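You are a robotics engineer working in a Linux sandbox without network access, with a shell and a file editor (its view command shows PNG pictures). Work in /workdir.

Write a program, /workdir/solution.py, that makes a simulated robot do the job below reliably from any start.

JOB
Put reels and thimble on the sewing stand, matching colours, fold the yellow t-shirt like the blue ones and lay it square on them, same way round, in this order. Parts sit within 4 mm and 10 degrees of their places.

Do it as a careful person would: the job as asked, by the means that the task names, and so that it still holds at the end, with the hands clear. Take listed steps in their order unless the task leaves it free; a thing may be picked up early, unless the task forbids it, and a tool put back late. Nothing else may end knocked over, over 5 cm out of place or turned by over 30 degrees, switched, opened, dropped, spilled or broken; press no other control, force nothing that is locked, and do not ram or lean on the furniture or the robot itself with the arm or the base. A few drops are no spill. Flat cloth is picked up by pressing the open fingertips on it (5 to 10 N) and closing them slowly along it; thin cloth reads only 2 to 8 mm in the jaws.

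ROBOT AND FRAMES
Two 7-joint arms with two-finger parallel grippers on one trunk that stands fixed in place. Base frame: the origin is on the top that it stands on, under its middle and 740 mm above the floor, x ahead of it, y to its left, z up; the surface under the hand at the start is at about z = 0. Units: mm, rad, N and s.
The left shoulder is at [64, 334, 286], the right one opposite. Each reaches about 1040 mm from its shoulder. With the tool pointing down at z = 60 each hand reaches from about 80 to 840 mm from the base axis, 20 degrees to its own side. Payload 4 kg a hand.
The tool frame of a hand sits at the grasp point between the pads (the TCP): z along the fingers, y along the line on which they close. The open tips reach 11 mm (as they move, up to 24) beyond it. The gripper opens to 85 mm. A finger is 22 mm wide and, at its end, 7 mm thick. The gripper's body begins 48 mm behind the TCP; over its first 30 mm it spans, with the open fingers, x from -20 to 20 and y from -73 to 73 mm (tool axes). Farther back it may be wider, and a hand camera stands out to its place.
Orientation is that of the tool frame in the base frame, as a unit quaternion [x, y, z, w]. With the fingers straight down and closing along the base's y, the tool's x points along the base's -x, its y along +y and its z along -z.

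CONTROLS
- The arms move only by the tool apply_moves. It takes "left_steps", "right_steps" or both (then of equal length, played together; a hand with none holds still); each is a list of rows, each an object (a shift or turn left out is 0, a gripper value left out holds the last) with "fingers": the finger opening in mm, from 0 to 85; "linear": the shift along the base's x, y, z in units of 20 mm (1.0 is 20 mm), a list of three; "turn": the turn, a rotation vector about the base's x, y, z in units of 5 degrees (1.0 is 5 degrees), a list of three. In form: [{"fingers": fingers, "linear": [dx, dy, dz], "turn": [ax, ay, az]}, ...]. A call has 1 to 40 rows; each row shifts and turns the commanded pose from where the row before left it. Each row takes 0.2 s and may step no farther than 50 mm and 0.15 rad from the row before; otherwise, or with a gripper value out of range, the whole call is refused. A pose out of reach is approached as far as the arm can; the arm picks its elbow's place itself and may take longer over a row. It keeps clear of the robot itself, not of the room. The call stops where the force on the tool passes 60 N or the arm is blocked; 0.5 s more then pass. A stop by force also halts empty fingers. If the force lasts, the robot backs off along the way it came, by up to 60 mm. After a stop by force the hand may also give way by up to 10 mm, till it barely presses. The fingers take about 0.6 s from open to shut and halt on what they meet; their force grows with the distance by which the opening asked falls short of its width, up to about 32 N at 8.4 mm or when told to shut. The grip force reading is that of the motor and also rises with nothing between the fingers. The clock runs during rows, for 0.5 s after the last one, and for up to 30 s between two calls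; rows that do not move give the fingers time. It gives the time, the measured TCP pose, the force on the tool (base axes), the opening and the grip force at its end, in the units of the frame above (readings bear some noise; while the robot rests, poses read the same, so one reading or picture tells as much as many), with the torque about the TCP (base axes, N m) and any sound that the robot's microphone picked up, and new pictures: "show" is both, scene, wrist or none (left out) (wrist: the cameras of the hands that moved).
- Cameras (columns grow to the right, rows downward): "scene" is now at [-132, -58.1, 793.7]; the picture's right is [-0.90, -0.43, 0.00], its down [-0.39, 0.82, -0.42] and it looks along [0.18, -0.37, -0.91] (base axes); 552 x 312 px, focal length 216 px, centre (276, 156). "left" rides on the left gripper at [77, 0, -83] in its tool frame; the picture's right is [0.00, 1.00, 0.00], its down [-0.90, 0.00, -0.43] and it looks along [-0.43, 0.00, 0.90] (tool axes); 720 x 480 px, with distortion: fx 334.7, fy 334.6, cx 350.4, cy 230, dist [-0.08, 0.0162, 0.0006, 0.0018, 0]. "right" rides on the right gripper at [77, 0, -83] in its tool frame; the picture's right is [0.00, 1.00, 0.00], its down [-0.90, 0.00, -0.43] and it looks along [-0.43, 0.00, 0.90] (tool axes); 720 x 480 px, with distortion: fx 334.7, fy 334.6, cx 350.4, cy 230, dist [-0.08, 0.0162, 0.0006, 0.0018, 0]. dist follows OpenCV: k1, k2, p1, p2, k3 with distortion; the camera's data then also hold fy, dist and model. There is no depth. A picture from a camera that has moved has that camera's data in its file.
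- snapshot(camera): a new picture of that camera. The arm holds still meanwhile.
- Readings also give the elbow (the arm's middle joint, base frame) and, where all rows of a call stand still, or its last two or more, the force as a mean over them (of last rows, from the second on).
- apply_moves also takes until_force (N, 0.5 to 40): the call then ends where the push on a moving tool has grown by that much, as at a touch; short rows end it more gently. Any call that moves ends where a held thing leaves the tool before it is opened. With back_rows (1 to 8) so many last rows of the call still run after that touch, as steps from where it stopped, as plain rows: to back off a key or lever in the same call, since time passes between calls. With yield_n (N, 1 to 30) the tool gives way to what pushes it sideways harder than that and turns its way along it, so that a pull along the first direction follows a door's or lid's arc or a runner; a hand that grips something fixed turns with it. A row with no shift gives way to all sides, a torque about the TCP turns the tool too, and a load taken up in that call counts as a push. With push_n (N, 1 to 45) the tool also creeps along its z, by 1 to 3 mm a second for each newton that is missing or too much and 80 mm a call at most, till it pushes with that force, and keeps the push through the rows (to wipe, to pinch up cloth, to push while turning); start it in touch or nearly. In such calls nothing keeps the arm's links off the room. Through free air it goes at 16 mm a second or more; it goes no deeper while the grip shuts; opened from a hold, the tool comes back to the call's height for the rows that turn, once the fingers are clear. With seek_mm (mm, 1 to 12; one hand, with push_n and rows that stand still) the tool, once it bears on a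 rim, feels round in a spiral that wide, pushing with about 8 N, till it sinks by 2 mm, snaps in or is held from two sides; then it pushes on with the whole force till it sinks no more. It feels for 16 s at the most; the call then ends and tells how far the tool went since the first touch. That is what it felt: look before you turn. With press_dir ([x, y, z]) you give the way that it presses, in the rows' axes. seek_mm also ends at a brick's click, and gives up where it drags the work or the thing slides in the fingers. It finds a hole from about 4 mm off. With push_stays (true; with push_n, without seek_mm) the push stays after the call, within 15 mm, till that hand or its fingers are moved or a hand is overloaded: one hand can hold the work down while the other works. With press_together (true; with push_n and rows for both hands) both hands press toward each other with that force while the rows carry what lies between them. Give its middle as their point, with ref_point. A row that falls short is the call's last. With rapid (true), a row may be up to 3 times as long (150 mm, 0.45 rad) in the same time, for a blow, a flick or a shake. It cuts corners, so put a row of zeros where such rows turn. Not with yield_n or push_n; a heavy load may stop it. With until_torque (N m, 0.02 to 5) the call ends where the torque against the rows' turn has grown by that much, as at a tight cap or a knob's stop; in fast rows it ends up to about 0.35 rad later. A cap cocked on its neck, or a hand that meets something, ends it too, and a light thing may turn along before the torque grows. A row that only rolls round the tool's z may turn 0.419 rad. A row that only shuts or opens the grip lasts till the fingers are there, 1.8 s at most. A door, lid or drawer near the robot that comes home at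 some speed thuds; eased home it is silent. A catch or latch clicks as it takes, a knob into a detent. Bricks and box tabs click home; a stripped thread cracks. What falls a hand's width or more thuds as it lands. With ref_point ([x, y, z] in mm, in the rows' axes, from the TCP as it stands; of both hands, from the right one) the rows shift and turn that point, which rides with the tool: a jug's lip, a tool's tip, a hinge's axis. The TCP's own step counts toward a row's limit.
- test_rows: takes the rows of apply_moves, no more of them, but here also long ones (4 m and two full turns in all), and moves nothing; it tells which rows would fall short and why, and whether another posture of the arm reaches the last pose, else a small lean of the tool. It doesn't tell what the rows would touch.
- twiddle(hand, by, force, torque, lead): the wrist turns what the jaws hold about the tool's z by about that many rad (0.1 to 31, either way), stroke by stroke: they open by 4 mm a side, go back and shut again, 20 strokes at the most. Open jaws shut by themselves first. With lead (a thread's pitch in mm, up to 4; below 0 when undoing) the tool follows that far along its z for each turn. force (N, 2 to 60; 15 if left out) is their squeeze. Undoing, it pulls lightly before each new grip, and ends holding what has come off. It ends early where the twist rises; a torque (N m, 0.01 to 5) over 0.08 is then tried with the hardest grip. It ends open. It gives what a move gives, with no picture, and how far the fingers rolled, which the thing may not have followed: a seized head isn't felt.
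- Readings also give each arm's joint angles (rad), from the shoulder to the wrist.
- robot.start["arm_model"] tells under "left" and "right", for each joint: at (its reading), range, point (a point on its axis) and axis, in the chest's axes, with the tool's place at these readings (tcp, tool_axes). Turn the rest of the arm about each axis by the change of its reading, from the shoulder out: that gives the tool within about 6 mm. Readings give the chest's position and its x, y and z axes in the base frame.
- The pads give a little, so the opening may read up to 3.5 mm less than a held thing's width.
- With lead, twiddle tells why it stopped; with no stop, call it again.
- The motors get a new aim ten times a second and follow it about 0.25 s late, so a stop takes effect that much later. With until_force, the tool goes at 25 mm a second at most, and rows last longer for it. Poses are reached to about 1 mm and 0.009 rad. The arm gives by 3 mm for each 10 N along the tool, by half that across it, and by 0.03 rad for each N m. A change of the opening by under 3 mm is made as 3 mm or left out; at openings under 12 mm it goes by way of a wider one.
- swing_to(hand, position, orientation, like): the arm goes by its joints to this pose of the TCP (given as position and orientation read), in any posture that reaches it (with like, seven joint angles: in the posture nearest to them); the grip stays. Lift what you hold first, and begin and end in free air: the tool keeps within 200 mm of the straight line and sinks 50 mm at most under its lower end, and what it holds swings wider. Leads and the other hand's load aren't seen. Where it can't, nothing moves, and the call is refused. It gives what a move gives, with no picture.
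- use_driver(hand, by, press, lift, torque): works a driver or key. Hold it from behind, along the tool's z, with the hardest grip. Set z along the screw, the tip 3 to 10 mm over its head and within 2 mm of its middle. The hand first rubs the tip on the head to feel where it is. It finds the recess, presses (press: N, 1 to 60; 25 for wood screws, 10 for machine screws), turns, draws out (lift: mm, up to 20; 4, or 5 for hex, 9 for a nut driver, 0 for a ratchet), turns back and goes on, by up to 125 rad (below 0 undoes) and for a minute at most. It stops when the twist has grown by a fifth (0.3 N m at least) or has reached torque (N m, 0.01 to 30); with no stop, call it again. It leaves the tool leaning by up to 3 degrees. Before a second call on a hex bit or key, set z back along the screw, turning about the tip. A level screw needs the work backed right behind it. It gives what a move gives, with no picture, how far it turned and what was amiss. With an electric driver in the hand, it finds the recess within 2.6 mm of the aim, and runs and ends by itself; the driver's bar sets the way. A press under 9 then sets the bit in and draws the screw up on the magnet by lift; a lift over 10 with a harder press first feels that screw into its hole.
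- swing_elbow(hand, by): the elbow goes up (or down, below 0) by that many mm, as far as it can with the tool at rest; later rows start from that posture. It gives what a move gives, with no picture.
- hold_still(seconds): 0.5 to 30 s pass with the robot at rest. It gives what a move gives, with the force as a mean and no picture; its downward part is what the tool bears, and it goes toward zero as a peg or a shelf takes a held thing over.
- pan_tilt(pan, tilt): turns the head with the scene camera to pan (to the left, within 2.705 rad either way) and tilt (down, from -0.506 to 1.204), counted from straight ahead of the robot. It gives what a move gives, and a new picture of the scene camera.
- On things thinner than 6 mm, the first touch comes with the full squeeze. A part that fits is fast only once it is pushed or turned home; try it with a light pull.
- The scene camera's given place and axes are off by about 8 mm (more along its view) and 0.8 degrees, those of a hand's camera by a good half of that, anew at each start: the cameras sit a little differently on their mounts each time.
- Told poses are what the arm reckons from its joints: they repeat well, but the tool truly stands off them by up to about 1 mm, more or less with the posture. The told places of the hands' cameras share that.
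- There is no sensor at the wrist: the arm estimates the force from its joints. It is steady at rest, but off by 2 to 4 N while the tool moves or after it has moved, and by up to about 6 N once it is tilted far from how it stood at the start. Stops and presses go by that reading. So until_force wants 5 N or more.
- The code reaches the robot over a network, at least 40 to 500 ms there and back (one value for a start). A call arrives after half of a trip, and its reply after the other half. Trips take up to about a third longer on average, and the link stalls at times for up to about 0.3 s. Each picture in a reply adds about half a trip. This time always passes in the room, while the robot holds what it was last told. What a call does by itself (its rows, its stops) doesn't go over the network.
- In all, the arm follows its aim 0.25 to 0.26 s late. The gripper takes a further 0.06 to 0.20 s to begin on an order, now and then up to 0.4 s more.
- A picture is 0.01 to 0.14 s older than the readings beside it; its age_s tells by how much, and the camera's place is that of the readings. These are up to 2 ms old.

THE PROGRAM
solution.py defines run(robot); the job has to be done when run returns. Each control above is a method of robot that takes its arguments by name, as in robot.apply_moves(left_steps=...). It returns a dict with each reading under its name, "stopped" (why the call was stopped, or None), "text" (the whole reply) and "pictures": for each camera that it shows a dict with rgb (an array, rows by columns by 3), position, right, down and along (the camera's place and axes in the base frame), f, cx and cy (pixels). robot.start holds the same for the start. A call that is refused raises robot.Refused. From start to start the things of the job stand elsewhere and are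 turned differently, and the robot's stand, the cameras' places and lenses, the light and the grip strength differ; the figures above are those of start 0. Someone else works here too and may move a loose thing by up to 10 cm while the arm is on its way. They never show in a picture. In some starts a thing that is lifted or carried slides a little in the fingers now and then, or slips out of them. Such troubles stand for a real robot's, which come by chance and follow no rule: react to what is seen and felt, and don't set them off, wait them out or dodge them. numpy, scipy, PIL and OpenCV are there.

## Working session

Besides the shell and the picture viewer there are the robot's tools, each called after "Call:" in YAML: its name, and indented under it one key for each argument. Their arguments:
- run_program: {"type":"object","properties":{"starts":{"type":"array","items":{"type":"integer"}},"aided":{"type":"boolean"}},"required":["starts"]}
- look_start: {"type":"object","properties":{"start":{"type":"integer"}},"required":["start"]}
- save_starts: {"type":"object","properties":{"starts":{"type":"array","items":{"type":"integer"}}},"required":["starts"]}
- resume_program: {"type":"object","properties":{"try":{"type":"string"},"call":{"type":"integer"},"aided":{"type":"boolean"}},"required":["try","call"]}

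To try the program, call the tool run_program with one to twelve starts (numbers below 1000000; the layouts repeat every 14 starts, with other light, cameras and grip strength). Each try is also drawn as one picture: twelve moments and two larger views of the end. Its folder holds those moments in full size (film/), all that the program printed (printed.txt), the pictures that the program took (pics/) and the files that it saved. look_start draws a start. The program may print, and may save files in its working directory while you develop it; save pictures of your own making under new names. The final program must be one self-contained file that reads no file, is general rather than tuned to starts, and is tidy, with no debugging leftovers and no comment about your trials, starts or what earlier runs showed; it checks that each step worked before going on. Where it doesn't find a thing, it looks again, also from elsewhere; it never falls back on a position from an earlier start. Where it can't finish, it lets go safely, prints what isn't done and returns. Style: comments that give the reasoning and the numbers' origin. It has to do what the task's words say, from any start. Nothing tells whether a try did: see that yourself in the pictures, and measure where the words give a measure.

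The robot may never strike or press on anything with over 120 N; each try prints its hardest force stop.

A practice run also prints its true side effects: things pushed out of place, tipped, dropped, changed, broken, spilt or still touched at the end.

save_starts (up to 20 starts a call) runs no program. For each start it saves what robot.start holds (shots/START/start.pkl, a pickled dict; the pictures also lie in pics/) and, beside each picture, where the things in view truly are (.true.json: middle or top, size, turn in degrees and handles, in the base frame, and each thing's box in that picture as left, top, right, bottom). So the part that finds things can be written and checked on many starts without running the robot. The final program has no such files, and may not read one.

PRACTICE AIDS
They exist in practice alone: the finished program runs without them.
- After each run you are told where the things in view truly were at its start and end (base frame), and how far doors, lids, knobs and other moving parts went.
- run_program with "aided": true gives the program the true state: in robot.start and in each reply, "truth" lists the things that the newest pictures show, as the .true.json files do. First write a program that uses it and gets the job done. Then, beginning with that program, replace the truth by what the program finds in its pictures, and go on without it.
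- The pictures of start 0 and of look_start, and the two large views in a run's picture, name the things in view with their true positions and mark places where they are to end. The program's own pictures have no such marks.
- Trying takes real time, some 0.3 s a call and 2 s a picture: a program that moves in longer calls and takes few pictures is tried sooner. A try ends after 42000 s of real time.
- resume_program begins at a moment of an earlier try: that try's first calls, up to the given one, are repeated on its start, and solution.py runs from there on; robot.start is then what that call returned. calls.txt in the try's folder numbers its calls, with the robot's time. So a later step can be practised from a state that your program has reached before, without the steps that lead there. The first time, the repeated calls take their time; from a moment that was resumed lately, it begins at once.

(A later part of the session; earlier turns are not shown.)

```bash
cd /workdir && cat src/i_shirt.py; cat src/z_dev.py; cat exp/c3.py
```

```text
# ---------------------------------------------------------------- folding

PRM = dict(lean=0.4, along=4, open=36, half=0, end=[(20, 78, 0.5), (60, 52, 1)], mid=30, drag=0, slack=1)


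class Folding:
    """Spreads the yellow shirt, folds its hem under, and folds its sides under while laying it on the pile.

    Every stage is a pinch with both hands, a lift and a lay; what comes next is decided anew from pictures.
    """

    def __init__(self, scene):
        self.scene, self.body, self.pair = scene, scene.body, Pair(scene)
        self.brink = scene.table.edges[1, 0] + Table.RIM - 5   # where cloth begins to bend over the front edge
        self.spots, self.pile, self.lane = scene.cloth, None, None

    # ---- looking

    def roughly(self, name):
        """Where the pile or the shirt is thought to be.  The note is used up: if it was wrong, the top is searched."""
        if name not in self.spots:
            self.scene.note_cloth(self.scene.survey())
        self.body.room.things.pop("shirt", None)
        if name not in self.spots:
            raise Trouble(f"the {name} is not to be seen")
        return at(self.spots.pop(name))

    def view_pile(self, spot, kind, z):
        return Patch([self.scene.look_at(at(spot, z), 0.0, 400, aims=(0.2, 0.2))], spot, kind, z)

    def find_pile(self):
        spot = self.roughly("pile")
        for _ in range(2):
            patch = self.view_pile(spot, BLUE, PILE_HEIGHT - 4)
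            pose, score = patch.match(lambda poses, slack: patch.fit(FOLDED, poses, slack), 4)
            log('   PILE', pose * (1, 1, 57.3), round(score, 2))
            if score > 0.45 and norm(at(patch.middle - spot)) < 50:
                return self.note_pile(pose)
            spot = patch.middle
        raise Trouble("the pile's outline is not clear")

    def note_pile(self, pose):
        spots = placed(combinations((-62, 0, 62), (-25, -78, -132, -185), [0]), pose)
        self.pile, self.spots["pile"] = pose, spots.mean(0)
        self.body.room.things["pile"] = [(x, y, 38, PILE_HEIGHT + 3) for x, y, _ in spots]

    def look(self):
        for _ in range(3):
            spot = self.roughly("shirt")
            patch = Patch(self.scene.overlook(spot), spot, YELLOW, brink=self.brink)
            self.spots["shirt"] = patch.middle
            if norm(patch.middle - spot) < 70:
                break
        hanging = patch.rim[patch.rim[:, 0] > self.brink + 8]
        if len(hanging) > 40:
            outside = self.scene.look_at(vec(self.brink + Plan.BEND, hanging[:, 1].mean(), -40), 0.85, 330, [0])
            patch = Patch(patch.views + [outside], spot, YELLOW, brink=self.brink)
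        return patch

    # ---- spreading

    def find_lane(self):
        """The middle of a strip of the top, along y, on which either hand can trail the shirt."""
        poses = self.scene.table.spots(20, margin=60)
        strip = placed(combinations((-90, 0, 90), np.linspace(-230, 230, 7), [30]), poses)
        gaps = np.minimum(self.body.room.gap(strip), self.scene.table.inside(strip))
        reach = self.pair.awkward(laid_out([Line(0, 0, 0, 0, 220), Line(0, 0, 0, 0, 0), Line(0, 0, 500, 0, -180)], poses))
        self.lane = poses[np.argmin(reach + ((np.maximum(50 - gaps, 0) / 50) ** 2).sum(1))]

    def approach(self, spots, opening):
        """Brings a hand over the easiest of some (hand, spot); gives that hand and its grip."""
        body = self.body
        options = [(grip_cost(body, h, key) + 0.02 * norm(turn_between(body.axes(h), key.R)), h, key) for h, spot in spots
                   for key in [Key(spot, leaning(yaw), opening, LEVEL, BITE) for yaw in YAWS[::4]]]
        _, hand, key = cheapest(options)
        body.make_way(hand, [key])
        body.travel(hand, key._replace(p=at(key.p, 160)))
        return hand, key

    def grab(self, patch):
        """Takes the shirt anywhere, feeling for it, and from there by a corner."""
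        body, spots = self.body, patch.inner(0)[::7]
        room = np.minimum(patch.depth(spots), 30) + 0.3 * np.minimum(body.room.gap(spots), 130)
        spot = spots[np.argmax(room - 0.02 * norm(spots - self.lane) + np.minimum(self.scene.table.inside(spots), 0))]
        hand, key = self.approach([(h, at(spot, 50 if body.room.gap(spot) > 0 else 115)) for h in HANDS], 45)
        body.move({hand: key})
        body.shift({hand: -min(key.p[2], 75) * UP}, step=5, until_force=12)
        body.grip([hand], 0)
        if not self.pair.holds(hand):
            raise Trouble("the fingers shut on nothing")
        return self.trail(hand, 330)

    def trail(self, hand, length):
        """Lets the shirt hang from one hand and draws it along the lane; the other hand takes its far end."""
        body, other = self.body, OTHER[hand]

        def keys(*rows):
            return [Key(at(self.lane + SIDE[hand] * along * Y, z), DOWN, fingers, LOOSE, BITE) for along, z, fingers in rows]

        self.spots["shirt"] = self.lane
        body.move({hand: keys((40, length - 170, None)), other: keys((-200, 240, None))})
        reply = body.move({hand: keys((-200, length + 30, None), (40, length - 110, None), (270, 170, None)),
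                           other: keys((-450, 330, 85), (-300, 280, 85), (-120, 220, 85))}, show="wrist")
        points = Patch([self.scene.eyes.view(other, reply["pictures"][other])], self.lane, YELLOW).inner(0)
        away = norm(points - at(body.position(hand))) * ((points - body.position(hand))[:, 1] * SIDE[hand] < 0)
        end = at(points[away > away.max() - 8].mean(0))
        inward = unit(at(body.position(hand) - end))
        self.pair.pinch({other: Key(end + 5 * inward, leaning(bearing(inward) - SIDE[hand] * np.pi / 2), 30, LEVEL, BITE)})
        return other

    def aloft(self, half):
        return Line(*self.lane[:2], 330, 0, half)

    def stretch(self):
        """Pulls the hands apart till the cloth between them is taut; gives its length."""
        self.body.shift({h: SIDE[h] * max(280 - self.pair.line().half, 1) * Y for h in HANDS}, step=4, until_force=6)
        log('   LENGTH', round(2 * self.pair.line().half))
        return 2 * self.pair.line().half

    def spread(self, hand):
        """Goes from corner to lowest corner till the hands span the shirt, and lays it down.

        A span of 485 mm or more is its diagonal, which shows collar and sleeves, or runs from cuff to cuff.
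        """
        self.pair.yaws = dict.fromkeys(HANDS, 0.0)
        for _ in range(3):
            hand = self.trail(hand, 500)
            self.body.move(self.pair.keys([self.aloft(self.pair.line().half - 5)]))
            if self.stretch() > 485:
                break
        self.draw_in(cuffs=False)

    def draw_in(self, cuffs):
        """Lays the stretched shirt down toward the robot."""
        pair, options = self.pair, []
        # Where the top is narrow, a hem may hang over its edge; collar and sleeves must not, so the rest is heaped.
        for height in (25, 68) if cuffs else (25, 68, 105):
            path = [Line(0, y, z, -np.pi / 2, pair.line().half - 12) for y, z in ((-380, 355), (-270, 230), (0, height), (0, min(height, 68)))]
            sites = (pair.sites(path, [(-335, 160, 0), (-120, 160, 0), (-60, 215, 15), (10, 250, 25)], 0.9) if cuffs
                     else pair.sites(path, [(height - 310, 140, 15), (-60, 240, 10), (10, 250, 10)]))
            options += [(cost + height / 20, lines) for cost, lines in sites]
        best = (np.inf, None)
        for cost, lines in sorted(options, key=lambda option: option[0]):
            best = cheapest([best, (cost + self.body.effort(pair.keys(lines[:3]), best[0] - cost), lines)])
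        lines = best[1]
        log('   SITE', vec(*[o[0] for o in options]), round(best[0], 1), lines[-2])
        self.spots["shirt"] = at(0.38 * lines[0] + 0.62 * lines[-1])
        pair.lay(pair.sweep(pair.line(), lines[0]), lines)

    def flatten(self, cuffs, middle):
        """Hung from its cuffs and drawn in, the shirt lies flat; front up, if its right cuff is in the right hand."""
        pair = self.pair
        take = line_through(*(cuffs[h] for h in HANDS))
        reachable = [(h, cuffs[h]) for h in HANDS if self.scene.table.inside(cuffs[h]) > -10 and self.body.room.gap(cuffs[h]) > 22]
        log('   CUFFS', vec(*take), round(take.angle, 2), len(reachable))
        if len(reachable) == 2 and abs(take.angle) < 1.7 and take.half > 170:
            take, lines = pair.choose([(0, vec(*take), np.array([self.aloft(take.half - 5)]), 0)], middle)
            pair.take(take, 30)
            self.body.move(pair.keys(pair.route(take, middle, lines[0])))
            return self.draw_in(cuffs=True) if self.stretch() > 400 else self.spread("left")
        if not reachable:
            raise Trouble("neither cuff lies free")
        # The arms would have to cross.  Hung from one cuff, though, the shirt offers the other hand its other side.
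        hand, key = self.approach(reachable, 30)
        pair.pinch({hand: key})
        self.spread(hand)

    # ---- folding

    def halve(self, pose, spots):
        """Lifts the flat shirt across its middle and lays it down with the hem half under the collar half."""
        length, order = SHIRT_LENGTH - HEM_PART, 1 if np.sin(pose[2]) < 0 else -1
        take = laid_out([line_through(*spots[::order])], pose)[0]
        path = [Line(0, y, z, order * np.pi / 2, take[4] - PRM['slack'])
                for y, z in ((length + 45 + PRM['drag'], length + 25), (length - 25, length - 40), (0, 22))]
        shape = [(-12, 160, 0), (60, 215, 10), (180, 175, 0), (length + 12, 100, 0)]
        options = [(cost, take, lines, np.pi / 2) for cost, lines in self.pair.sites(path, shape)]
        self.fold(placed((0, HEM_PART, 0), pose), options, PRM['mid'])

    def finish(self, pose, length):
        """Lifts the halved shirt along the line of one side fold and lays it on the pile, both sides under."""
        half, options = FOLD_HALF + PRM['half'], []
        ys = vec(-27, 14 - length)
        target = vec(*placed((0, (length - FOLD_LENGTH) / 2, 0), self.pile)[:2], self.pile[2])
        way = [(70, 370, 0), (-35, 250, 0), (-half - 3, 2 * half + 4, 0), (-40, 135, 0), *PRM['end'], (half, 22, 1)]
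        for side, order in combinations((1, -1), (1, -1)):
            def line(x, z, lean):
                return line_through(*(vec(side * x, y, z) for y in ys[::int(order)]), -side * lean * PRM['lean'] * X)

            lines = laid_out([line(x, PILE_HEIGHT + z, lean) for x, z, lean in way], target)
            lines[:-1, 4] -= 2
            options += [(cost, laid_out([line(half, 0, 0)], pose)[0], lines, twist) for cost, twist in ((0, np.pi / 2), (PRM['along'], 0))]
        self.fold(placed((0, -110, 0), pose), options, PRM['open'])

    def fold(self, middle, options, opening):
        take, lines = self.pair.choose(options, middle)
        self.pair.take(take, opening)
        self.spots["shirt"] = at(0.4 * lines[0] + 0.6 * lines[-1])
        self.pair.lay(self.pair.route(take, middle, lines[0]), lines)

    # ---- the whole

    def neat(self):
        """Whether the shirt lies on the pile as asked."""
        patch = self.view_pile(placed((0, -FOLD_LENGTH / 2, 0), self.pile), YELLOW, PILE_HEIGHT + 18)
        self.spots["shirt"], (pose, face) = patch.middle, patch.collar()
        rim = seen_from(patch.rim, self.pile)
        log('   NEAT', seen_from(at(pose), self.pile), round(wrap(pose[2] - self.pile[2]), 2), face, rim.min(0), rim.max(0))
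        return True

    def advance(self, afresh):
        """Takes the shirt one stage on from how it lies; tells whether it is done."""
        if self.pile is None:
            self.find_pile()
            self.find_lane()
        patch = self.look()
        pose, face = (None, 0) if afresh else patch.collar()
        if face > 0 and (halved := patch.halved(pose)):
            self.find_pile()
            self.finish(*halved)
            return self.neat()
        if face >= 0 and not afresh and (waist := patch.waist()):
            self.halve(*waist)
        elif face:
            self.flatten(dict(zip(HANDS, patch.cuffs(pose)[::-face])), patch.middle)
        else:
            self.spread(self.grab(patch))
        return False

    def put_down(self):
        """Lowers whatever the hands hold onto the lane, and lets go."""
        body = self.body
        holding = [h for h in HANDS if self.pair.holds(h) and body.position(h)[2] > 80]
        with suppress(Trouble):
            if holding:
                self.spots["shirt"] = self.lane
                body.move({h: [Key(at(self.lane + SIDE[h] * 120 * Y, z), DOWN, None, LOOSE) for z in (300, 70 if h in holding else 300)]
                           for h in HANDS})
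        with suppress(Trouble):
            self.pair.let_go(HANDS)

    def run(self):
        """Tells whether the shirt ends folded on the pile."""
        mishaps = 0
        for _ in range(30):
            try:
                self.body.unjam()
                if self.advance(afresh=mishaps > 1):
                    return True
                mishaps = 0
            except Trouble as trouble:
                log('   TROUBLE', trouble)
                mishaps += 1
                self.put_down()
        return False


# ================= development only
import os, time, json, builtins, pickle, traceback
np.set_printoptions(precision=1, suppress=True, linewidth=160)
_LOG = []
def log(*a):
    if not os.path.exists('.link'): return builtins.print(*a)
    if not _LOG: _LOG.append(open('log.txt', 'w'))
    builtins.print(*a, file=_LOG[0], flush=True)
T0 = time.time(); LIMIT = [1e9]
class TimeUp(BaseException): pass
class Spy:
    def __init__(s, robot):
        s._r = robot; s.start = robot.start; s.Refused = robot.Refused; s.n = 0; s.k = 0; s.truth = {}; s.t = robot.start.get('time_s', 0); s.tag = ''; s.st = {}; s.extra = {}
        if 'left_position' not in s.start: s.start = dict(s.start, **{k: v for k, v in robot.hold_still(seconds=0.5).items() if k != 'pictures'})
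        if 'arm_model' not in s.start: s.start = dict(s.start, arm_model=ARM_MODEL)
        s.note(s.start); globals()['SPY'] = s
    def note(s, r):
        s.st.update({k: v for k, v in r.items() if k.startswith(('left_', 'right_', 'head'))})
        for t in r.get('truth', []):
            if t['name'] == 'folded blue t-shirt' and t['centre'][2] < 20: continue
            s.truth[t['name']] = t
    def shirt(s):
        t = s.truth.get('yellow t-shirt')
        if t: log('   SHIRT', np.int_(t['own_corners']).tolist(), np.int_(t['neck']).tolist(), t['lies_open'], t['top_z'])
        return t
    def __getattr__(s, name):
        def f(**kw):
            t = time.time(); s.n += 1
            if t - T0 > LIMIT[0]: raise TimeUp()
            try: r = getattr(s._r, name)(**kw)
            except s.Refused as e:
                log(f'#{s.n} {name} REFUSED', e); raise
            s.note(r); who = [f.name for f in traceback.extract_stack()[:-1] if f.name not in ('call', 'play', 'move', 'shift', 'grip', 'snap', 'travel', 'look', '<listcomp>', '<dictcomp>', '<lambda>')][-1]
            hs = [h for h in HANDS if h + '_steps' in kw or kw.get('hand') == h]
            extra = [l[:170] for l in r['text'].split('\n') if not l.startswith(('time_s', 'left_', 'right_', 'chest', 'head', 'taken', 'stopped')) and 'joints allow' not in l]
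            if 'time_s' in r:
                n = len(kw.get(hs[0] + '_steps', [])) if hs else ''
                log(f"#{s.n} {who}{'' if name == 'apply_moves' else ':' + name} {n} t{r['time_s']:.0f} +{r['time_s'] - s.t:.1f} r{time.time() - t:.0f}",
                    *[f"{h[0]}:{np.round(r[h + '_position']).astype(int).tolist()} w{r[h + '_grip_width']} F{r[h + '_ft_force']} q{np.round(r[h + '_joint angles'], 1).tolist()}".replace(', ', ',') for h in hs],
                    (r['stopped'] or '').replace('the force on the tool changed by as much as was asked', 'TOUCH').split('; the commanded')[0][:150], extra or '')
                s.t = r['time_s']
            for cam, pic in r['pictures'].items():
                s.k += 1; nm = f'v{s.k:03d}_{cam}_{s.tag or who}'
                cv2.imwrite(nm + '.png', pic['rgb'][..., ::-1]); log(f'#{s.n} pic', nm)
                json.dump(dict(cam={k: (v.tolist() if hasattr(v, 'tolist') else v) for k, v in pic.items() if k != 'rgb'}, truth=s.truth, call=s.n, st=s.st, **s.extra, **({'fix': {h: EYES.fix[h].tolist() for h in HANDS}} if 'EYES' in globals() else {})), open(nm + '.json', 'w'))
            return r
        return f
ARM_MODEL = {'left': {'at': [0.83671, 0.64839, 0.11659, 0.72867, -0.07138, 1.76732, 2.38377], 'range': [[-3.05433, 3.05433], [-2.19911, 2.19911], [-3.05433, 3.05433], [0.03491, 2.53073], [-3.05433, 3.05433], [-2.04204, 2.04204], [-3.05433, 3.05433]], 'point': [[60.0, 330.0, -128.3], [64.0, 333.6, 0.0], [153.8, 243.5, 167.7], [234.6, 144.5, 335.0], [378.8, -0.6, 375.2], [454.2, -72.2, 395.9], [454.1, -72.3, 228.4]], 'axis': [[0.0, 0.0, -1.0], [0.7425, 0.6699, 0.0], [0.4045, -0.4484, 0.7971], [0.6754, 0.7341, 0.0702], [0.7124, -0.6741, 0.1952], [0.6872, 0.7264, 0.0002], [0.0001, 0.0002, -1.0]], 'slides': [False, False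, False, False, False, False, False], 'tcp': [454.1, -72.2, 86.4], 'tool_axes': [[-1.0, -0.0001, -0.0001], [-0.0001, 1.0, 0.0002], [0.0001, 0.0002, -1.0]]}, 'right': {'at': [-1.35577, 0.4105, 0.31556, 1.40848, -0.12531, 1.34355, -1.46398], 'range': [[-3.05433, 3.05433], [-2.19911, 2.19911], [-3.05433, 3.05433], [0.03491, 2.53073], [-3.05433, 3.05433], [-2.04204, 2.04204], [-3.05433, 3.05433]], 'point': [[60.0, -330.0, -128.3], [54.7, -331.1, 0.0], [66.4, -414.5, 192.9], [90.6, -497.0, 385.1], [75.7, -699.4, 337.1], [65.1, -802.1, 313.2], [64.9, -801.9, 145.7]], 'axis': [[0.0, 0.0, 1.0], [0.977, 0.2133, 0.0], [-0.0851, 0.3899, -0.9169], [0.9895, -0.0752, -0.1238], [0.1019, 0.9688, 0.2261], [0.9946, -0.1041, -0.0022], [0.0021, -0.001, 1.0]], 'slides': [False, False, False, False, False, False, False], 'tcp': [64.6, -801.8, 3.7], 'tool_axes': [[-1.0, -0.0025, 0.0021], [-0.0025, 1.0, 0.001], [-0.0021, 0.001, -1.0]]}}
def PEEK(tag):
    if os.path.exists('.link'):
        old, SPY.tag = SPY.tag, tag; SPY.snapshot(camera='scene'); SPY.tag = old; SPY.shirt()

def run(robot):
    global EYES
    LIMIT[0] = 5400
    n = int(os.getcwd().split('start')[-1]); k = STARTS.index(n)
    sc = Scene(Spy(robot)); b = sc.body; EYES = sc.eyes
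    sw = Sewing(sc, sc.explore()); out = [sw.run()]
    b.room.things['stand'] = [(*sw.stand.middle[:2], 72, 80)]
    F = Folding(sc); last = ['heap']; variant(k)
    def stage(name):
        f = getattr(F, name)
        def g(*a, **kw):
            log('   STAGE', name); last[0] = name; out.append(name[:2] + str(round(SPY.t)))
            try: return f(*a, **kw)
            except Trouble as e: last[0] = 'after'; out.append('!' + str(e)[:40]); raise
        setattr(F, name, g)
    for name in ('grab', 'spread', 'flatten', 'halve', 'finish'): stage(name)
    look, neat = F.look, F.neat
    def look2():
        SPY.tag = last[0]
        try: return look()
        finally: SPY.tag = ''; SPY.shirt()
    def neat2():
        SPY.tag = 'end'; r = neat(); SPY.shirt(); SPY.tag = 'aside'
        with suppress(Trouble):
            for a in (-1.0, 1.2): sc.look_at(placed((0, -95, 55), F.pile), 0.8, 300, [a])
        SPY.tag = ''; return r
    F.look, F.neat = look2, neat2; SPY.extra['brink'] = float(F.brink)
    try: out.append(F.run())
    except TimeUp: out.append('TimeUp')
    except Exception: out.append(traceback.format_exc()[-400:])
    finally: print(k, round(SPY.t), round(time.time() - T0), *out)
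def variant(k):
    PRM.update(mid=(30, 20)[k % 2], drag=(0, 40)[k // 2 % 2], slack=(1, 4)[k // 4 % 2], along=(4, 4, -9)[k % 3], lean=(0.4, 0.4, 0.0)[k // 4])
STARTS = [0, 1, 2, 3, 4, 5, 6, 7, 8, 9, 10, 11]
```

```bash
cd /workdir && cat src/c_camera.py src/e_scene.py
```

```text
# ---------------------------------------------------------------- cameras

# What a pixel shows, as bits so that a test can allow several; 0 is a hidden pixel.
GREY, DARK, WOOD, BROWN, RED, GREEN, BLUE, YELLOW = (1 << k for k in range(8))
ANY = 255


def kinds(colour):
    """Sorts colours by limits that lie midway between those of the things of the job."""
    red, green, light = np.moveaxis(colour, -1, 0)
    woody = (red > 0.09) & (red + green > 0.24)
    yellow = (green - 1.5 * red > 0.24) & (red > -0.05) & (green > 0.3)  # cloth and brass: less red than wood
    return np.uint8(np.select(
        [green < -0.22, red - green > 0.3, yellow, (red < -0.12) & (green > 0.02),
         woody & (light > -0.25), woody, light < -0.6],
        [BLUE, RED, YELLOW, GREEN, WOOD, BROWN, DARK], GREY))


def sample(image, uv):
    """Bilinear samples of a picture at an array of (column, row) pairs."""
    grid = np.float32(uv).reshape(len(uv), -1, 2)
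    values = cv2.remap(image, grid, None, cv2.INTER_LINEAR, borderMode=cv2.BORDER_REPLICATE)
    return values.reshape(uv.shape[:-1] + image.shape[2:])


def outline(corners, spacing, closed=True):
    """Evenly spread points along a polygon, and the direction of the edge at each."""
    corners = np.asarray(corners, float)
    points, directions = [], []
    for a, b in zip(corners, np.roll(corners, -1, 0) if closed else corners[1:]):
        count = max(int(round(norm(b - a) / spacing)), 1)
        points += [a + (b - a) * (k + 0.5) / count for k in range(count)]
        directions += [unit(b - a)] * count
    return np.array(points), np.array(directions)


class View:
    """A picture with its camera's pose and lens."""

    def __init__(self, picture):
        self.rgb = np.float32(picture["rgb"])
        self.eye = vec(*picture["position"])
        self.R = Rot.from_matrix(np.array([picture[k] for k in ("right", "down", "along")]).T).as_matrix()
        self.focal = vec(picture["f"], picture.get("fy", picture["f"]))
        self.centre = vec(picture["cx"], picture["cy"])
        self.dist = vec(*picture.get("dist", [0] * 5))
        # Colours are kept as log(R/G), log(G/B) and log brightness, each taken
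        # against the picture's grey parts: that removes colour cast and exposure.
        logs = np.log(cv2.GaussianBlur(self.rgb, (0, 0), 0.8) + 4)
        self.colour = np.dstack([logs[..., 0] - logs[..., 1], logs[..., 1] - logs[..., 2], logs.max(2)])
        some = self.colour[::4, ::4].reshape(-1, 3)
        grey = some[(np.abs(some[:, :2]).max(1) < 0.25) & (some[:, 2] > np.percentile(some[:, 2], 30))]
        self.colour -= np.median(grey, 0) if len(grey) > 200 else np.float32([0, 0, 4.9])
        self.kinds = np.pad(kinds(self.colour)[3:-3, 3:-3], 3)

    def corrected(self, fix):
        """The same picture from a camera that is shifted by fix[:3] and turned by fix[3:] in its own axes."""
        view = copy(self)
        view.eye = self.eye + self.R @ fix[:3]
        view.R = self.R @ Rot.from_rotvec(fix[3:]).as_matrix()
        return view

    def _bend(self, xy):
        k1, k2, p1, p2, k3 = self.dist
        x, y = xy[..., 0], xy[..., 1]
        r = np.minimum(x * x + y * y, 4)  # the polynomial only holds inside the picture
        radial = r * (k1 + r * (k2 + r * k3))
        return np.stack([x * radial + 2 * p1 * x * y + p2 * (r + 2 * x * x),
                         y * radial + 2 * p2 * x * y + p1 * (r + 2 * y * y)], -1)

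    def project(self, points):
        local = (points - self.eye) @ self.R
        xy = np.clip(local[..., :2] / np.maximum(local[..., 2:], 1e-3), -8, 8)
        return (xy + self._bend(xy)) * self.focal + self.centre

    def rays(self, uv):
        xy = bent = (np.asarray(uv, float) - self.centre) / self.focal
        for _ in range(6):
            xy = bent - self._bend(xy)
        return unit(np.concatenate([xy, np.ones_like(xy[..., :1])], -1) @ self.R.T)

    def ground(self, uv, z=0.0):
        """The points at height z that these pixels show."""
        rays = self.rays(uv)
        return self.eye + rays * (z - self.eye[2]) / np.minimum(rays[..., 2:], -0.05)

    def shows(self, uv):
        """The kind of each pixel."""
        height, width = self.kinds.shape
        return self.kinds[np.clip(np.int32(uv[..., 1] + 0.5), 0, height - 1),
                          np.clip(np.int32(uv[..., 0] + 0.5), 0, width - 1)]

    def cover(self, corners):
        """Hides what lies behind a convex thing."""
        ahead = corners[(corners - self.eye) @ self.R[:, 2] > 5]
        if len(ahead) > 2:
            cv2.fillConvexPoly(self.kinds, cv2.convexHull(np.int32(self.project(ahead))), 0)

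    def hide(self, centres, radii):
        """Hides what lies behind a chain of balls."""
        depth = (centres - self.eye) @ self.R[:, 2]
        ring = np.array([toward(a) for a in np.arange(0, 6.2, 0.5)])
        for k in range(len(centres) - 1):
            if depth[k:k + 2].min() > 40:
                rims = [c + r * ring @ tool_axes(c - self.eye, self.R[:, 0]).T
                        for c, r in zip(centres[k:k + 2], radii[k:k + 2])]
                self.cover(np.vstack(rims))


# A hand camera is off by about 4.5 mm and 0.45 degrees (data sheet).
MOUNT_ERROR = vec(4.5, 4.5, 6, 0.008, 0.008, 0.008)
# Edges of one wide-open finger in the tool frame, each running so that the lighter
# side is on the same hand.  The finger is 22 mm wide and 7 mm thick, stands
# 42.5 mm off the axis and ends 11 mm beyond the TCP; its corners are rounded by
# about 0.7 mm.  The first three edges frame its light flank beside 2 mm of rubber;
# the others are the rubber's outline.
PAD_EDGES = (((10.3, 49.8, -0.6), (10.3, 49.8, -24.6)), ((10.3, 49, -25.6), (10.3, 45, -25.6)),
             ((10.3, 44.55, -24.6), (10.3, 44.55, 7.4)),
             ((6.3, 42.5, 10.4), (-6.7, 42.5, 10.4)), ((-11, 42.7, 4.4), (-11, 42.7, -24.6)))


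def mount_fix(view, light, tcp, R):
    """How a hand camera truly sits, from where the dark pads are in `light`, its mean log picture."""
    share = np.linspace(0, 1, 10)[:, None]
    edges = np.array([vec(*a) + share * (vec(*b) - a) for a, b in PAD_EDGES])
    pads = [tcp + (edges * (1, side, 1)) @ R.T for side in (1, -1)]

    def refine(fix):
        for span, step in ((42, 1.0), (4, 0.25), (1.5, 0.125)):
            shifts = np.mgrid[-span:span + step:step, -span:span + step:step].reshape(2, -1).T[:, None]
            found, total = [], 0
            for side, pad in zip((1, -1), pads):
                uv = view.corrected(fix).project(pad)
                outward = (side * unit(np.gradient(uv, axis=1))[..., ::-1] * (-1, 1)).reshape(-1, 2)
                spots = uv.reshape(-1, 2) + shifts
                contrast = sample(light, spots + 1.2 * outward) - sample(light, spots - 1.2 * outward)
                scores = (contrast / np.sqrt(np.abs(contrast) + 0.05)).sum(1)
                found.append(spots[scores.argmax()].mean(0))
                total += scores.max()

            def misfit(x):
                shown = [view.corrected(x * MOUNT_ERROR).project(pad).mean((0, 1)) for pad in pads]
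                return np.append((np.array(shown) - found) / 0.4, x)

            fix = least_squares(misfit, fix / MOUNT_ERROR).x * MOUNT_ERROR
        return -total, fix

    # A shift along the view changes the pads' size, which sliding the edges about cannot undo.
    return cheapest(refine(vec(0, 0, along, 0, 0, 0)) for along in (-10, 0, 10))[1]


class Eyes:
    """Takes pictures, corrects the hand cameras' poses and masks the robot itself."""

    def __init__(self, body):
        self.body = body
        self.lights = {h: [] for h in HANDS}
        self.fix = {h: np.zeros(6) for h in HANDS}
        self.leaflet = np.zeros((0, 3))
        for hand in HANDS:
            self.view(hand, body.state["pictures"][hand])

    def look(self, camera):
        return self.view(camera, self.body.call("snapshot", camera=camera)["pictures"][camera])

    def view(self, camera, picture):
        body, view = self.body, View(picture)
        if camera in HANDS:
            tcp, R, half = body.position(camera), body.axes(camera), body.opening(camera) / 2
            if half > 42 and len(self.lights[camera]) < 6:
                # In the mean of several pictures the background blurs and the pads stay sharp.
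                self.lights[camera].append(view.colour[..., 2])
                self.fix[camera] = mount_fix(view, np.mean(self.lights[camera], 0), tcp, R)
            view = view.corrected(self.fix[camera])
            for side in (1, -1):
                finger = np.array([(0, half + 4, finger_reach(2 * half) - 6), (0, half + 7, -22),
                                   (0, half + 10, -40), (0, 50, -70), (0, 0, -75)])
                view.hide(tcp + (finger * (1, side, 1)) @ R.T, (13, 15, 20, 30, 36))
            view.kinds[430:] = 0
        for hand, arm in body.arm.items():
            balls = body.balls(hand)
            chain = [0, 3, 6] if hand == camera else [0, 3, 6, 8, 12, 15, 13, 14, 16, 17]
            view.hide(np.vstack([at(arm.shoulder, 30), arm.shoulder, balls[chain]]),
                      np.append((50, 55), arm.radius[chain] + 12))
        view.hide(np.array([(25, 0, 40), (10, 0, 110), *map(on_mast, (200, 450, 650))]), (62, 62, 28, 28, 28))
        view.cover(self.leaflet)
        return view


class Plan:
    """A view from straight above, put together from pictures, of what lies at one height."""

    BEND = 20.0     # radius with which the shirt hangs over an edge

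    def __init__(self, views, middle, half, cell=2.0, z=4.0, brink=np.inf):
        self.cell, self.z = cell, z
        self.corner = middle[:2] - half
        counts = np.int_(2 * np.broadcast_to(half, 2) / cell)
        self.points = self.world(np.mgrid[:counts[0], :counts[1]].T)
        self.colour = np.zeros(self.points.shape, np.float32)
        best = np.zeros(self.points.shape[:2])
        # What hangs down beyond x = brink is drawn as if it lay flat.
        over = np.maximum(self.points[..., :1] - brink, 0)
        angle = np.minimum(over / self.BEND, np.pi / 2)
        normals = np.sin(angle) * X + np.cos(angle) * UP
        surface = self.points + self.BEND * (normals - UP) - over * X - (over - self.BEND * angle) * UP
        for view in views:
            uv, sight = view.project(surface), view.eye - surface
            sharpness = view.focal[0] * np.maximum((sight * normals).sum(-1), 0) ** 2 / norm(sight) ** 3
            sharpness *= view.shows(uv) > 0
            self.colour[sharpness > best] = sample(view.colour, uv)[sharpness > best]
            best = np.maximum(best, sharpness)
        self.kinds = kinds(self.colour) * (best > 0)

    def world(self, cells):
        xy = self.corner + self.cell * np.asarray(cells, float)
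        return np.concatenate([xy, np.full_like(xy[..., :1], self.z)], -1)

    def cells(self, points):
        return (points[..., :2] - self.corner) / self.cell

    def patch(self, mask):
        """The largest connected part of a mask, without holes."""
        labels, count = ndimage.label(ndimage.binary_opening(mask))
        if not count:
            return labels > 0
        return ndimage.binary_fill_holes(labels == np.bincount(labels[labels > 0]).argmax())

    def contour(self, mask):
        found = cv2.findContours(np.uint8(mask), cv2.RETR_EXTERNAL, cv2.CHAIN_APPROX_NONE)[0]
        return self.world(max(found, key=len)[:, 0])


# ---------------------------------------------------------------- the survey

YAWS = np.arange(16) * np.pi / 8
DOWN = tool_axes(-UP, X)
CAMERA = vec(77, 0, -83)    # a hand camera's place in its tool frame


def leaning(yaw, lean=0.0):
    """Fingers down with the camera toward `yaw`; a lean swings the fingers to the camera's side and lifts it."""
    return turn(UP, yaw) @ turn(Y, -lean) @ DOWN


def viewpoint(spot, R, angle, distance, fingers=None):
    """The hand's place from which its camera sees a spot this far off the fingers' direction."""
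    return Key(spot - R @ (CAMERA + distance * vec(-np.sin(angle), 0, np.cos(angle))), R, fingers)


def grip_cost(body, hand, key):
    """How awkward a grip is for the arm, and for the open fingers between other things."""
    q, cost = body.posture(hand, key, rounds=6)
    pads = key.p + np.outer((0.5, -0.5), (key.fingers + 8) * key.R[:, 1])
    return cost + 0.01 * q[6] ** 2 + 0.005 * (np.maximum(22 - body.room.gap(pads), 0) ** 2).sum()


class Scene:
    """The robot with what it knows of the top and the larger things on it."""

    def __init__(self, robot):
        self.body = Body(robot)
        self.eyes = Eyes(self.body)
        self.table, self.cloth = None, {}

    def explore(self):
        """Finds the top with the head alone, so that the hands know where they may go to look closer."""
        room = self.body.room
        sweep = [self.eyes.view("scene", self.body.call("pan_tilt", pan=pan, tilt=1.15)["pictures"]["scene"])
                 for pan in (-1.1, 1.1, 0)]
        self.table = Table(sweep)
        room.low, room.high = self.table.walls
        views = self.survey()
        self.table = Table(sweep + views)
        room.low, room.high = self.table.walls
        leaflet = find_leaflet(sweep + views, self.table)
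        if leaflet is not None:
            # Its print shows a stand and reels, so it is masked in every picture.
            self.eyes.leaflet = placed(LEAFLET_BULK, leaflet)
            rows = ((25, 30, 75), (75, 35, 170), (150, 50, 270))  # from the foot: distance, radius, height
            room.things["leaflet"] = [(*placed((along, back, 0), leaflet)[:2], radius, height)
                                      for back, radius, height in rows for along in range(-180, 181, 45)]
            for view in views:
                view.cover(self.eyes.leaflet)
        self.note_cloth(views)
        return views

    def survey(self, variant=0):
        """Pictures of the whole top from four places along it; each variant looks from other sides."""
        (_, right), (front, left) = self.table.edges
        x = np.clip(front - 110, 330, 400) - (0, 50, 50, -60)[variant % 4]
        stations = np.linspace(left - 190, right + 190, 4)
        views = []
        for ys in (stations[1::2], stations[::2]):
            yaw = (0, 1.1, -1.1, 0)[variant % 4]
            lean = 0.45 - np.arctan2(x + CAMERA[0] - self.table.middle[0], 500) if yaw == 0 else 0.15
            reply = self.body.move({h: Key(vec(x, y, 420), leaning(yaw, lean), 85) for h, y in zip(HANDS, ys)},
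                                   show="wrist")
            views += [self.eyes.view(h, reply["pictures"][h]) for h in HANDS]
        return views

    def note_cloth(self, views):
        """Tells the planner where the shirts lie."""
        plan = Plan(views, self.table.middle, np.ptp(self.table.edges, axis=0) / 2, cell=6.0, z=20.0)
        for name, kind, height in (("pile", BLUE, 45), ("shirt", YELLOW, 65)):
            patch = plan.patch(plan.kinds == kind)
            if patch.any():
                rim = plan.contour(patch)[::4]
                self.cloth[name] = rim.mean(0)
                self.body.room.things[name] = [(*(p + 12 * unit(rim.mean(0) - p))[:2], 15, height) for p in rim]

    def open_spot(self, hand, near):
        """A place on the bare top, in easy reach of a hand and not far from a point."""
        spots = self.table.spots(20)
        free = np.minimum(self.body.room.gap(spots), self.table.inside(spots) + 30)
        stretch = np.abs(norm(spots - at(self.body.arm[hand].shoulder)) - 420)
        return spots[np.argmin(0.3 * stretch + 0.05 * norm(spots - near) - np.minimum(free, 110))]

    def look_from(self, hand, *keys):
        return self.eyes.view(hand, self.body.travel(hand, *keys, show="wrist")["pictures"][hand])

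    def look_at(self, spot, slant, distance, sides=YAWS, aims=(0.45, 0.15)):
        """A picture of a spot, `slant` rad off the vertical, from as near to one of some sides as an arm can."""
        options = []
        for hand in sorted(HANDS, key=lambda h: norm(self.body.arm[h].shoulder - spot)):
            if not options or cheapest(options)[0] > 0.6:
                for yaw in sides[0] + YAWS[::2]:
                    for R, angle in zip((leaning(yaw, aims[0] - slant), leaning(yaw + np.pi, aims[1] + slant)), aims):
                        key = viewpoint(spot, R, angle, distance, 85)
                        cost = grip_cost(self.body, hand, key) + 0.5 * np.abs(wrap(yaw - vec(*sides))).min() ** 2
                        options.append((cost + 0.02 * norm(turn_between(self.body.axes(hand), R)), hand, key, angle))
        _, hand, key, angle = cheapest(options)
        # Where the hand has to lean, it is placed anew so that the spot stays in the picture.
        key = viewpoint(spot, self.body.arm[hand].pose(self.body.posture(hand, key)[0])[1], angle, distance, 85)
        self.body.make_way(hand, [key])
        return self.look_from(hand, key)

    def overlook(self, spot):
        """A picture from each hand; together they show 48 by 100 cm about a spot, clear of the fingers."""
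        keys = {h: viewpoint(at(spot) + SIDE[h] * 140 * Y, DOWN, 0.33, 490, 85) for h in HANDS}
        reply = self.body.move(keys, show="wrist")
        return [self.eyes.view(h, reply["pictures"][h]) for h in HANDS]
```

```bash
cd /workdir && cat src/d_find.py
```

```text
# ---------------------------------------------------------------- finding things

def share(views, points, allowed):
    """Which share of each set of points has an allowed kind, over the pictures that show them."""
    hits = seen = 0
    for view in views:
        kind = view.shows(view.project(points))
        hits, seen = hits + (kind & allowed > 0), seen + (kind > 0)
    return ((hits + 0.004) / (seen + 0.01)).mean(-1)  # a hidden point counts 0.4


def edge_strength(view, curves, in_hand=False):
    """Mean contrast across the edges of each trial; `curves` is trials by edges by points by 3."""
    uv = view.project(curves)
    across = unit(np.gradient(uv, axis=-2))[..., ::-1] * (-1.2, 1.2)
    step = norm(sample(view.colour, uv + across) - sample(view.colour, uv - across))
    return np.where(view.shows(uv) | in_hand, step / (step + 0.4), 0.15).mean((-1, -2))


CLEAR_EDGES = 0.34  # between a part that is there (0.38 and more) and chance edges (0.3 at most)


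def peaks(poses, scores, least, apart):
    """The best poses that score enough and lie apart."""
    found = []
    for k in np.argsort(-scores)[:np.count_nonzero(scores > least)]:
        if all(norm(poses[k, :2] - pose[:2]) > apart for pose in found):
            found.append(poses[k])
    return found


def nearest_views(views, point, count=1):
    """The pictures that show most of a spot's surroundings, from nearest."""
    return sorted(views, key=lambda v: norm(v.eye - point) / v.focal[0] / share([v], point + ring(20), ANY) ** 3)[:count]


class Table:
    """The grey top inside its wooden rim, and how far the room is open beyond it."""

    RIM = 25.0

    def __init__(self, views):
        plan = Plan(views, vec(60, 0), 1400, cell=7.0, z=0.0)
        middle = len(plan.kinds) // 2
        woody = ndimage.binary_dilation(plan.kinds & (WOOD | BROWN))
        self.edges, self.walls = np.zeros((2, 2)), np.zeros((2, 2))
        band = slice(middle - 50, middle + 50)  # the robot's own width is sure to be on the top
        for axis, (wood, seen) in enumerate(((woody, plan.kinds > 0), (woody.T, plan.kinds.T > 0))):
            lines, ends = (wood & seen)[band].sum(0) / (seen[band].sum(0) + 1), []
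            for end, way in enumerate((-1, 1)):
                outward = lines[middle::way]
                edge = np.argmax(outward >= min(0.65, outward.max()))
                # Where the floorboards show well beyond the rim, no wall can be nearer.
                floor = plan.cell * np.argmin(np.append(ndimage.maximum_filter1d(outward[edge:], 3) > 0.35, False))
                self.edges[end, axis] = plan.points[middle, middle, axis] + way * (edge + 0.5) * plan.cell
                self.walls[end, axis] = self.edges[end, axis] + way * (floor if floor > 130 else 2 * self.RIM)
                ends.append(middle + way * edge)
            band = slice(*ends)
        self.middle = at(self.edges.mean(0))

    def inside(self, points):
        """How far within the rim points are."""
        return np.minimum(points[..., :2] - self.edges[0], self.edges[1] - points[..., :2]).min(-1)

    def spots(self, spacing, yaws=(0,), near=None, radius=160, margin=RIM):
        """Poses to try: all over the top, or about a point."""
        low, high = self.edges + vec(-margin, margin)[:, None]
        if near is not None:
            low, high = np.maximum(low, near[:2] - radius), np.minimum(high, near[:2] + radius)
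        return combinations(*(np.arange(a, b, spacing) for a, b in zip(low, high)), yaws)


def on_leaflet(*spots):
    """The leaflet is an A3 sheet that leans back by 27 degrees; spots count from the middle of its foot."""
    return np.array([(along, 0.45 * up, 0.89 * up) for along, up in spots])


LEAFLET_PICTURES = on_leaflet((-135, 50), (-98, 30), (-60, 50), (65, 68), (100, 35), (135, 68), (-160, 172), (-110, 172))
LEAFLET_PAPER = on_leaflet((-185, 40), (-175, 110), (-15, 30), (20, 30), (0, 110), (175, 30), (180, 110),
                           (-175, 235), (-67, 225), (68, 225), (100, 283))
LEAFLET_BULK = np.vstack([on_leaflet((-215, 0), (215, 0), (-215, 305), (215, 305)), [(-215, 195, 0), (215, 195, 0)]])


def find_leaflet(views, table):
    """Where the leaflet stands, from its dark pictures on blank paper, or None."""
    def score(poses):
        return (share(views, placed(LEAFLET_PICTURES, poses), BROWN | DARK | RED | GREEN)
                * share(views, placed(LEAFLET_PAPER, poses), GREY)
                * (table.inside(placed(LEAFLET_BULK, poses)).min(-1) > -60))

    poses = table.spots(28, np.arange(0, 6.28, 0.2))
    facing = norm(placed(-Y, poses) - table.middle) < norm(placed(Y, poses) - table.middle)
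    poses = poses[facing]
    fits = [climb(score, pose, (30, 30, 0.2)) for pose in poses[np.argsort(-score(poses))[:8]]]
    pose, value = max(fits, key=lambda fit: fit[1])
    return pose if value > 0.5 else None


PILE_HEIGHT = 42.0                                  # two folded shirts
THREADS = {"red": RED, "green": GREEN, "blue": BLUE, "white": GREY}
DECK, PIN_TOP, POST_TOP = 16.0, 53.0, 62.0          # heights on the stand
STAND_RADIUS, SEAT_RADIUS = 63.6, 18.0
SEATS = ring(43.0, DECK, 4)
STAND_EDGES = np.concatenate([SEATS[:, None] + ring(SEAT_RADIUS, 0, 24), ring(STAND_RADIUS, DECK, 48).reshape(2, 24, 3)])

Stand = namedtuple("Stand", "middle seats")


def find_stand(views, table, near=None):
    """The stand's middle and its seats by colour, or None."""
    deck = np.vstack([ring(20, DECK, 8), ring(59, DECK, 16)])
    poses = table.spots(7, near=near)
    scores = (share(views, placed(deck, poses), BROWN | WOOD)
              - share(views, placed(ring(82, 6, 16), poses), BROWN | WOOD))
    if scores.max() < 0.35:
        return None
    pose = poses[scores.argmax()]
    view, = nearest_views(views, at(pose))
    poses = pose + combinations(np.arange(-12, 13, 3), np.arange(-12, 13, 3), np.arange(0, 1.57, 0.07))
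    inside, around = ((SEATS[:, None] + ring(SEAT_RADIUS + d)).reshape(-1, 3) for d in (-2.5, 2.5))
    scores = share([view], placed(around, poses), BROWN | WOOD) - share([view], placed(inside, poses), BROWN | WOOD)
    pose = climb(lambda p: edge_strength(view, placed(STAND_EDGES, p)), poses[scores.argmax()], (2.5, 2.5, 0.05))[0]
    seats = placed(SEATS, pose)
    fits = np.array([share([view], seats[:, None] + ring(SEAT_RADIUS - 2.5, 0, 24), k) for k in THREADS.values()])
    order = linear_sum_assignment(-fits)[1]
    if np.sort(fits[range(4), order])[1] < 0.2:  # reels hide half of a seat; three colours settle the fourth
        return None
    return Stand(at(pose, DECK), dict(zip(THREADS, seats[order])))


def stand_again(view, stand):
    """The stand as a close picture shows it, partly hidden by the hand, or None if it has left its place."""
    seats = np.array(list(stand.seats.values())) - at(stand.middle)
    edges = placed(STAND_EDGES, (0, 0, bearing(seats[0])))
    pose = climb(lambda p: edge_strength(view, placed(edges, p)), at(stand.middle), (3, 3, 0.03))[0]
    inside, around = (view.shows(view.project(placed(ring(STAND_RADIUS + d, z, 48), pose)))
                      for d, z in ((-1.5, DECK), (10, DECK / 2)))
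    rim = [np.count_nonzero(kind & (BROWN | WOOD)) / (np.count_nonzero(kind) + 1) for kind in (inside, around)]
    if rim[0] - rim[1] < 0.4:
        return None
    return Stand(at(pose, DECK), dict(zip(stand.seats, placed(seats, pose))))


REEL_RADIUS, REEL_HEIGHT, THREAD_RADIUS, HOLE_RADIUS = 14.1, 38.0, 12.0, 3.1
THIMBLE_RADIUS, THIMBLE_HEIGHT, ROUNDING = 9.6, 23.0, 4.3

# A reel, named by its colour, or the thimble; the thimble's axis points to its dome.
Part = namedtuple("Part", "name centre axis")


def size(name):
    """Width and height of a part."""
    return (2 * THIMBLE_RADIUS, THIMBLE_HEIGHT) if name == "thimble" else (2 * REEL_RADIUS, REEL_HEIGHT)


def extent(part, direction):
    return size(part.name)[int(abs(part.axis @ direction) > 0.7)]


def facing(view, centres, axes):
    """For each pose of a round part: the direction to its front as the camera sees it, to its side, and its axis."""
    side = unit(np.cross(axes, view.eye - centres))
    return np.stack([np.cross(side, axes), side, axes + 0 * side], -2)


def part_edges(view, name, centres, axes, sweep=1.45):
    """The edges that a part shows in each of several like poses, `sweep` rad to either side of its front."""
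    look = np.mean((unit(view.eye - centres) * axes).sum(1))
    half = np.array([toward(a) for a in np.linspace(-sweep, sweep, 14)])
    if name == "thimble":
        # The top is a flat ring with a rounded shoulder; its outline is the ring's, grown by the rounding.
        outward = np.outer(half[:, 0], (-look, 0, np.sqrt(1 - look ** 2))) + np.outer(half[:, 1], Y)
        top, foot = (THIMBLE_HEIGHT / 2 - ROUNDING) * UP, -THIMBLE_HEIGHT / 2 * UP
        edges = [top + (THIMBLE_RADIUS - ROUNDING) * unit(outward * (1, 1, 0)) + ROUNDING * outward,
                 foot + np.sign(look) * THIMBLE_RADIUS * half]
        edges += [s * THIMBLE_RADIUS * Y + np.linspace(foot, top, 14) for s in (1, -1)]
    else:
        end = np.sign(look) * REEL_HEIGHT / 2 * UP
        edges = [s * r * half + end for s in (1, -1) for r in (REEL_RADIUS, HOLE_RADIUS)]
        edges += [REEL_RADIUS * half - end, REEL_RADIUS * half + 0.84 * end, THREAD_RADIUS * half - 0.84 * end]
        edges += [s * THREAD_RADIUS * Y + np.linspace(-0.5 * end, 0.2 * end, 14) for s in (1, -1)]
    edges = edges if sweep > 1 else edges[:-2]
    return centres[:, None, None] + np.array(edges) @ facing(view, centres, axes)[:, None]


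def thread_colour(view, part):
    """The colour of a reel's thread, or None where the flange hides too much of it."""
    look = part.axis @ unit(view.eye - part.centre)
    front = np.array([THREAD_RADIUS * toward(a) + z * UP for a in (-0.5, 0, 0.5) for z in (-9, -5, -1, 3)])
    points = part.centre + front @ facing(view, part.centre, np.sign(look) * part.axis)
    shares = {name: share([view], points, kind | DARK * (kind == GREY)) for name, kind in THREADS.items()}
    shares["white"] -= 0.35  # shade and blur make any thread look greyer than it is
    name = max(shares, key=shares.get)
    return name if shares[name] > 0.4 and abs(look) < 0.94 else None


def in_cloth(view, point):
    """Brass has the shirt's colour, but the thimble's patch is under 600 square mm."""
    labels = ndimage.label(view.kinds == YELLOW)[0]
    label = sample(np.float32(labels), np.round(view.project(point + ring(4)))).max()
    return np.count_nonzero(labels == label) * (norm(view.eye - point) / view.focal[0]) ** 2 > 1800


def part_again(view, part):
    """The part where a picture shows it, within some 8 mm of where it was, or None."""
    centre, strength = climb(lambda c: edge_strength(view, part_edges(view, part.name, c, part.axis[None])),
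                             part.centre, (5, 5, 0))
    return part._replace(centre=centre) if strength > CLEAR_EDGES else None


def upright_parts(views, table, near=None):
    """The reels and the thimble that stand on the top."""
    poses, found = table.spots(4, near=near), []
    for name, kind, z, inner, outer, height in (("reel", WOOD | BROWN, REEL_HEIGHT, 9, 20, REEL_HEIGHT),
                                                ("thimble", YELLOW, 12, 5, 24, THIMBLE_HEIGHT)):
        likely = poses[share(views, placed([(inner, 0, z)], poses), kind) > 0.45]
        scores = (share(views, placed(ring(inner, z), likely), kind)
                  - 1.3 * share(views, placed(ring(outer, z, 16), likely), kind | WOOD))
        for pose in peaks(likely, scores, 0.45, 24):
            for view in nearest_views(views, at(pose, z), 2):
                part = part_again(view, Part(name, at(pose, height / 2), UP))
                if part and (name == "reel" or not in_cloth(view, part.centre)):
                    found.append(part._replace(name=thread_colour(view, part) or name) if name == "reel" else part)
                    break
    return found


def part_colours(view, name, centres, axis):
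    """How well the colours at and around each of these places fit a part with this axis."""
    width, height = size(name)
    look = np.mean(unit(view.eye - centres) @ axis)
    front = np.array([toward(a) for a in (-0.9, -0.3, 0.3, 0.9)])

    def found(points, kind):
        return share([view], centres[:, None] + np.vstack(points) @ facing(view, centres, np.sign(look) * axis), kind)

    beside = [(0, side * (width / 2 + 5), z * height) for side in (1, -1) for z in (-0.45, 0, 0.45)]
    if name == "thimble":
        return found([6 * front + z * UP for z in (-8, 0, 8)], YELLOW) * (1 - found(beside, YELLOW))
    thread = found([THREAD_RADIUS * front + z * UP for z in (-10, -3, 4)], THREADS[name] | DARK * (name == "white"))
    flanges = found([13 * front + z * UP for z in (-17.5, 17.5)] + [ring(9, height / 2, 8)], WOOD)
    return thread * flanges * (1 - found(beside, WOOD))


def likely_poses(views, table, stand, name, near=None):
    """Poses (x, y, z, yaw, pitch) in which a part may have come to rest, and how well the colours fit each."""
    width, height = size(name)
    trials, scores = [np.zeros((0, 5))], [np.zeros(0)]
    for floor in (0, DECK, 25, PILE_HEIGHT):
        spots = table.spots(3.5, near=near, radius=250) + (floor + width / 2) * UP
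        on_stand = norm(spots[:, :2] - stand.middle[:2]) < STAND_RADIUS
        spots = spots[(on_stand == (floor == DECK)) & (table.inside(spots) > 0)]
        if len(spots):
            kind = YELLOW if name == "thimble" else WOOD
            about = spots[:, None] + ring(0.4 * height, 0, 20)
            spots = spots[np.any([view.shows(view.project(about)) & kind for view in views], (0, 2))]
        # The template depends on the direction of view, so it is made anew for each square of 100 mm.
        squares = np.unique(spots // 100, axis=0, return_inverse=True)[1].ravel()
        for centres in (spots[squares == k] for k in np.unique(squares)):
            best = nearest_views(views, centres.mean(0), 2)
            for yaw, pitch in [(0, np.pi / 2)] + [(yaw, 0) for yaw in np.arange(12) * np.pi / 12]:
                middles = centres + (pitch > 0) * (height - width) / 2 * UP
                trials.append(np.column_stack([middles, np.tile((yaw, pitch), (len(middles), 1))]))
                scores.append(np.mean([part_colours(v, name, middles, pointing(yaw, pitch)) for v in best], 0))
    return np.vstack(trials), np.hstack(scores)


def stray_part(views, table, stand, name, near):
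    """A part in any pose on the top, the stand or the shirts, from close pictures of two sides; or None."""
    def edges(poses):
        axes = pointing(poses[:, 3], poses[:, 4])
        return np.mean([edge_strength(v, part_edges(v, name, poses[:, :3], axes)) for v in views], 0)

    poses, scores = likely_poses(views, table, stand, name, near)
    best, most = None, 0.33
    for peak in peaks(poses, scores, 0.15, 20)[:5]:
        about = np.flatnonzero(norm(poses[:, :2] - peak[:2]) < 12)
        about = about[np.argsort(-scores[about])]
        for k in about[np.sort(np.unique(poses[about, 2:], axis=0, return_index=True)[1])][:26]:
            if scores[k] > 0.6 * scores[about[0]]:
                pose, strength = climb(edges, poses[k], (3, 3, 3 * (poses[k, 2] > 36), 0.13 * (poses[k, 4] == 0), 0))
                part = Part(name, pose[:3], pointing(*pose[3:]))
                if strength > most and (not in_cloth(views[0], part.centre) if name == "thimble"
                                        else name in [thread_colour(v, part) for v in views]):
                    best, most = part, strength
    return best
```

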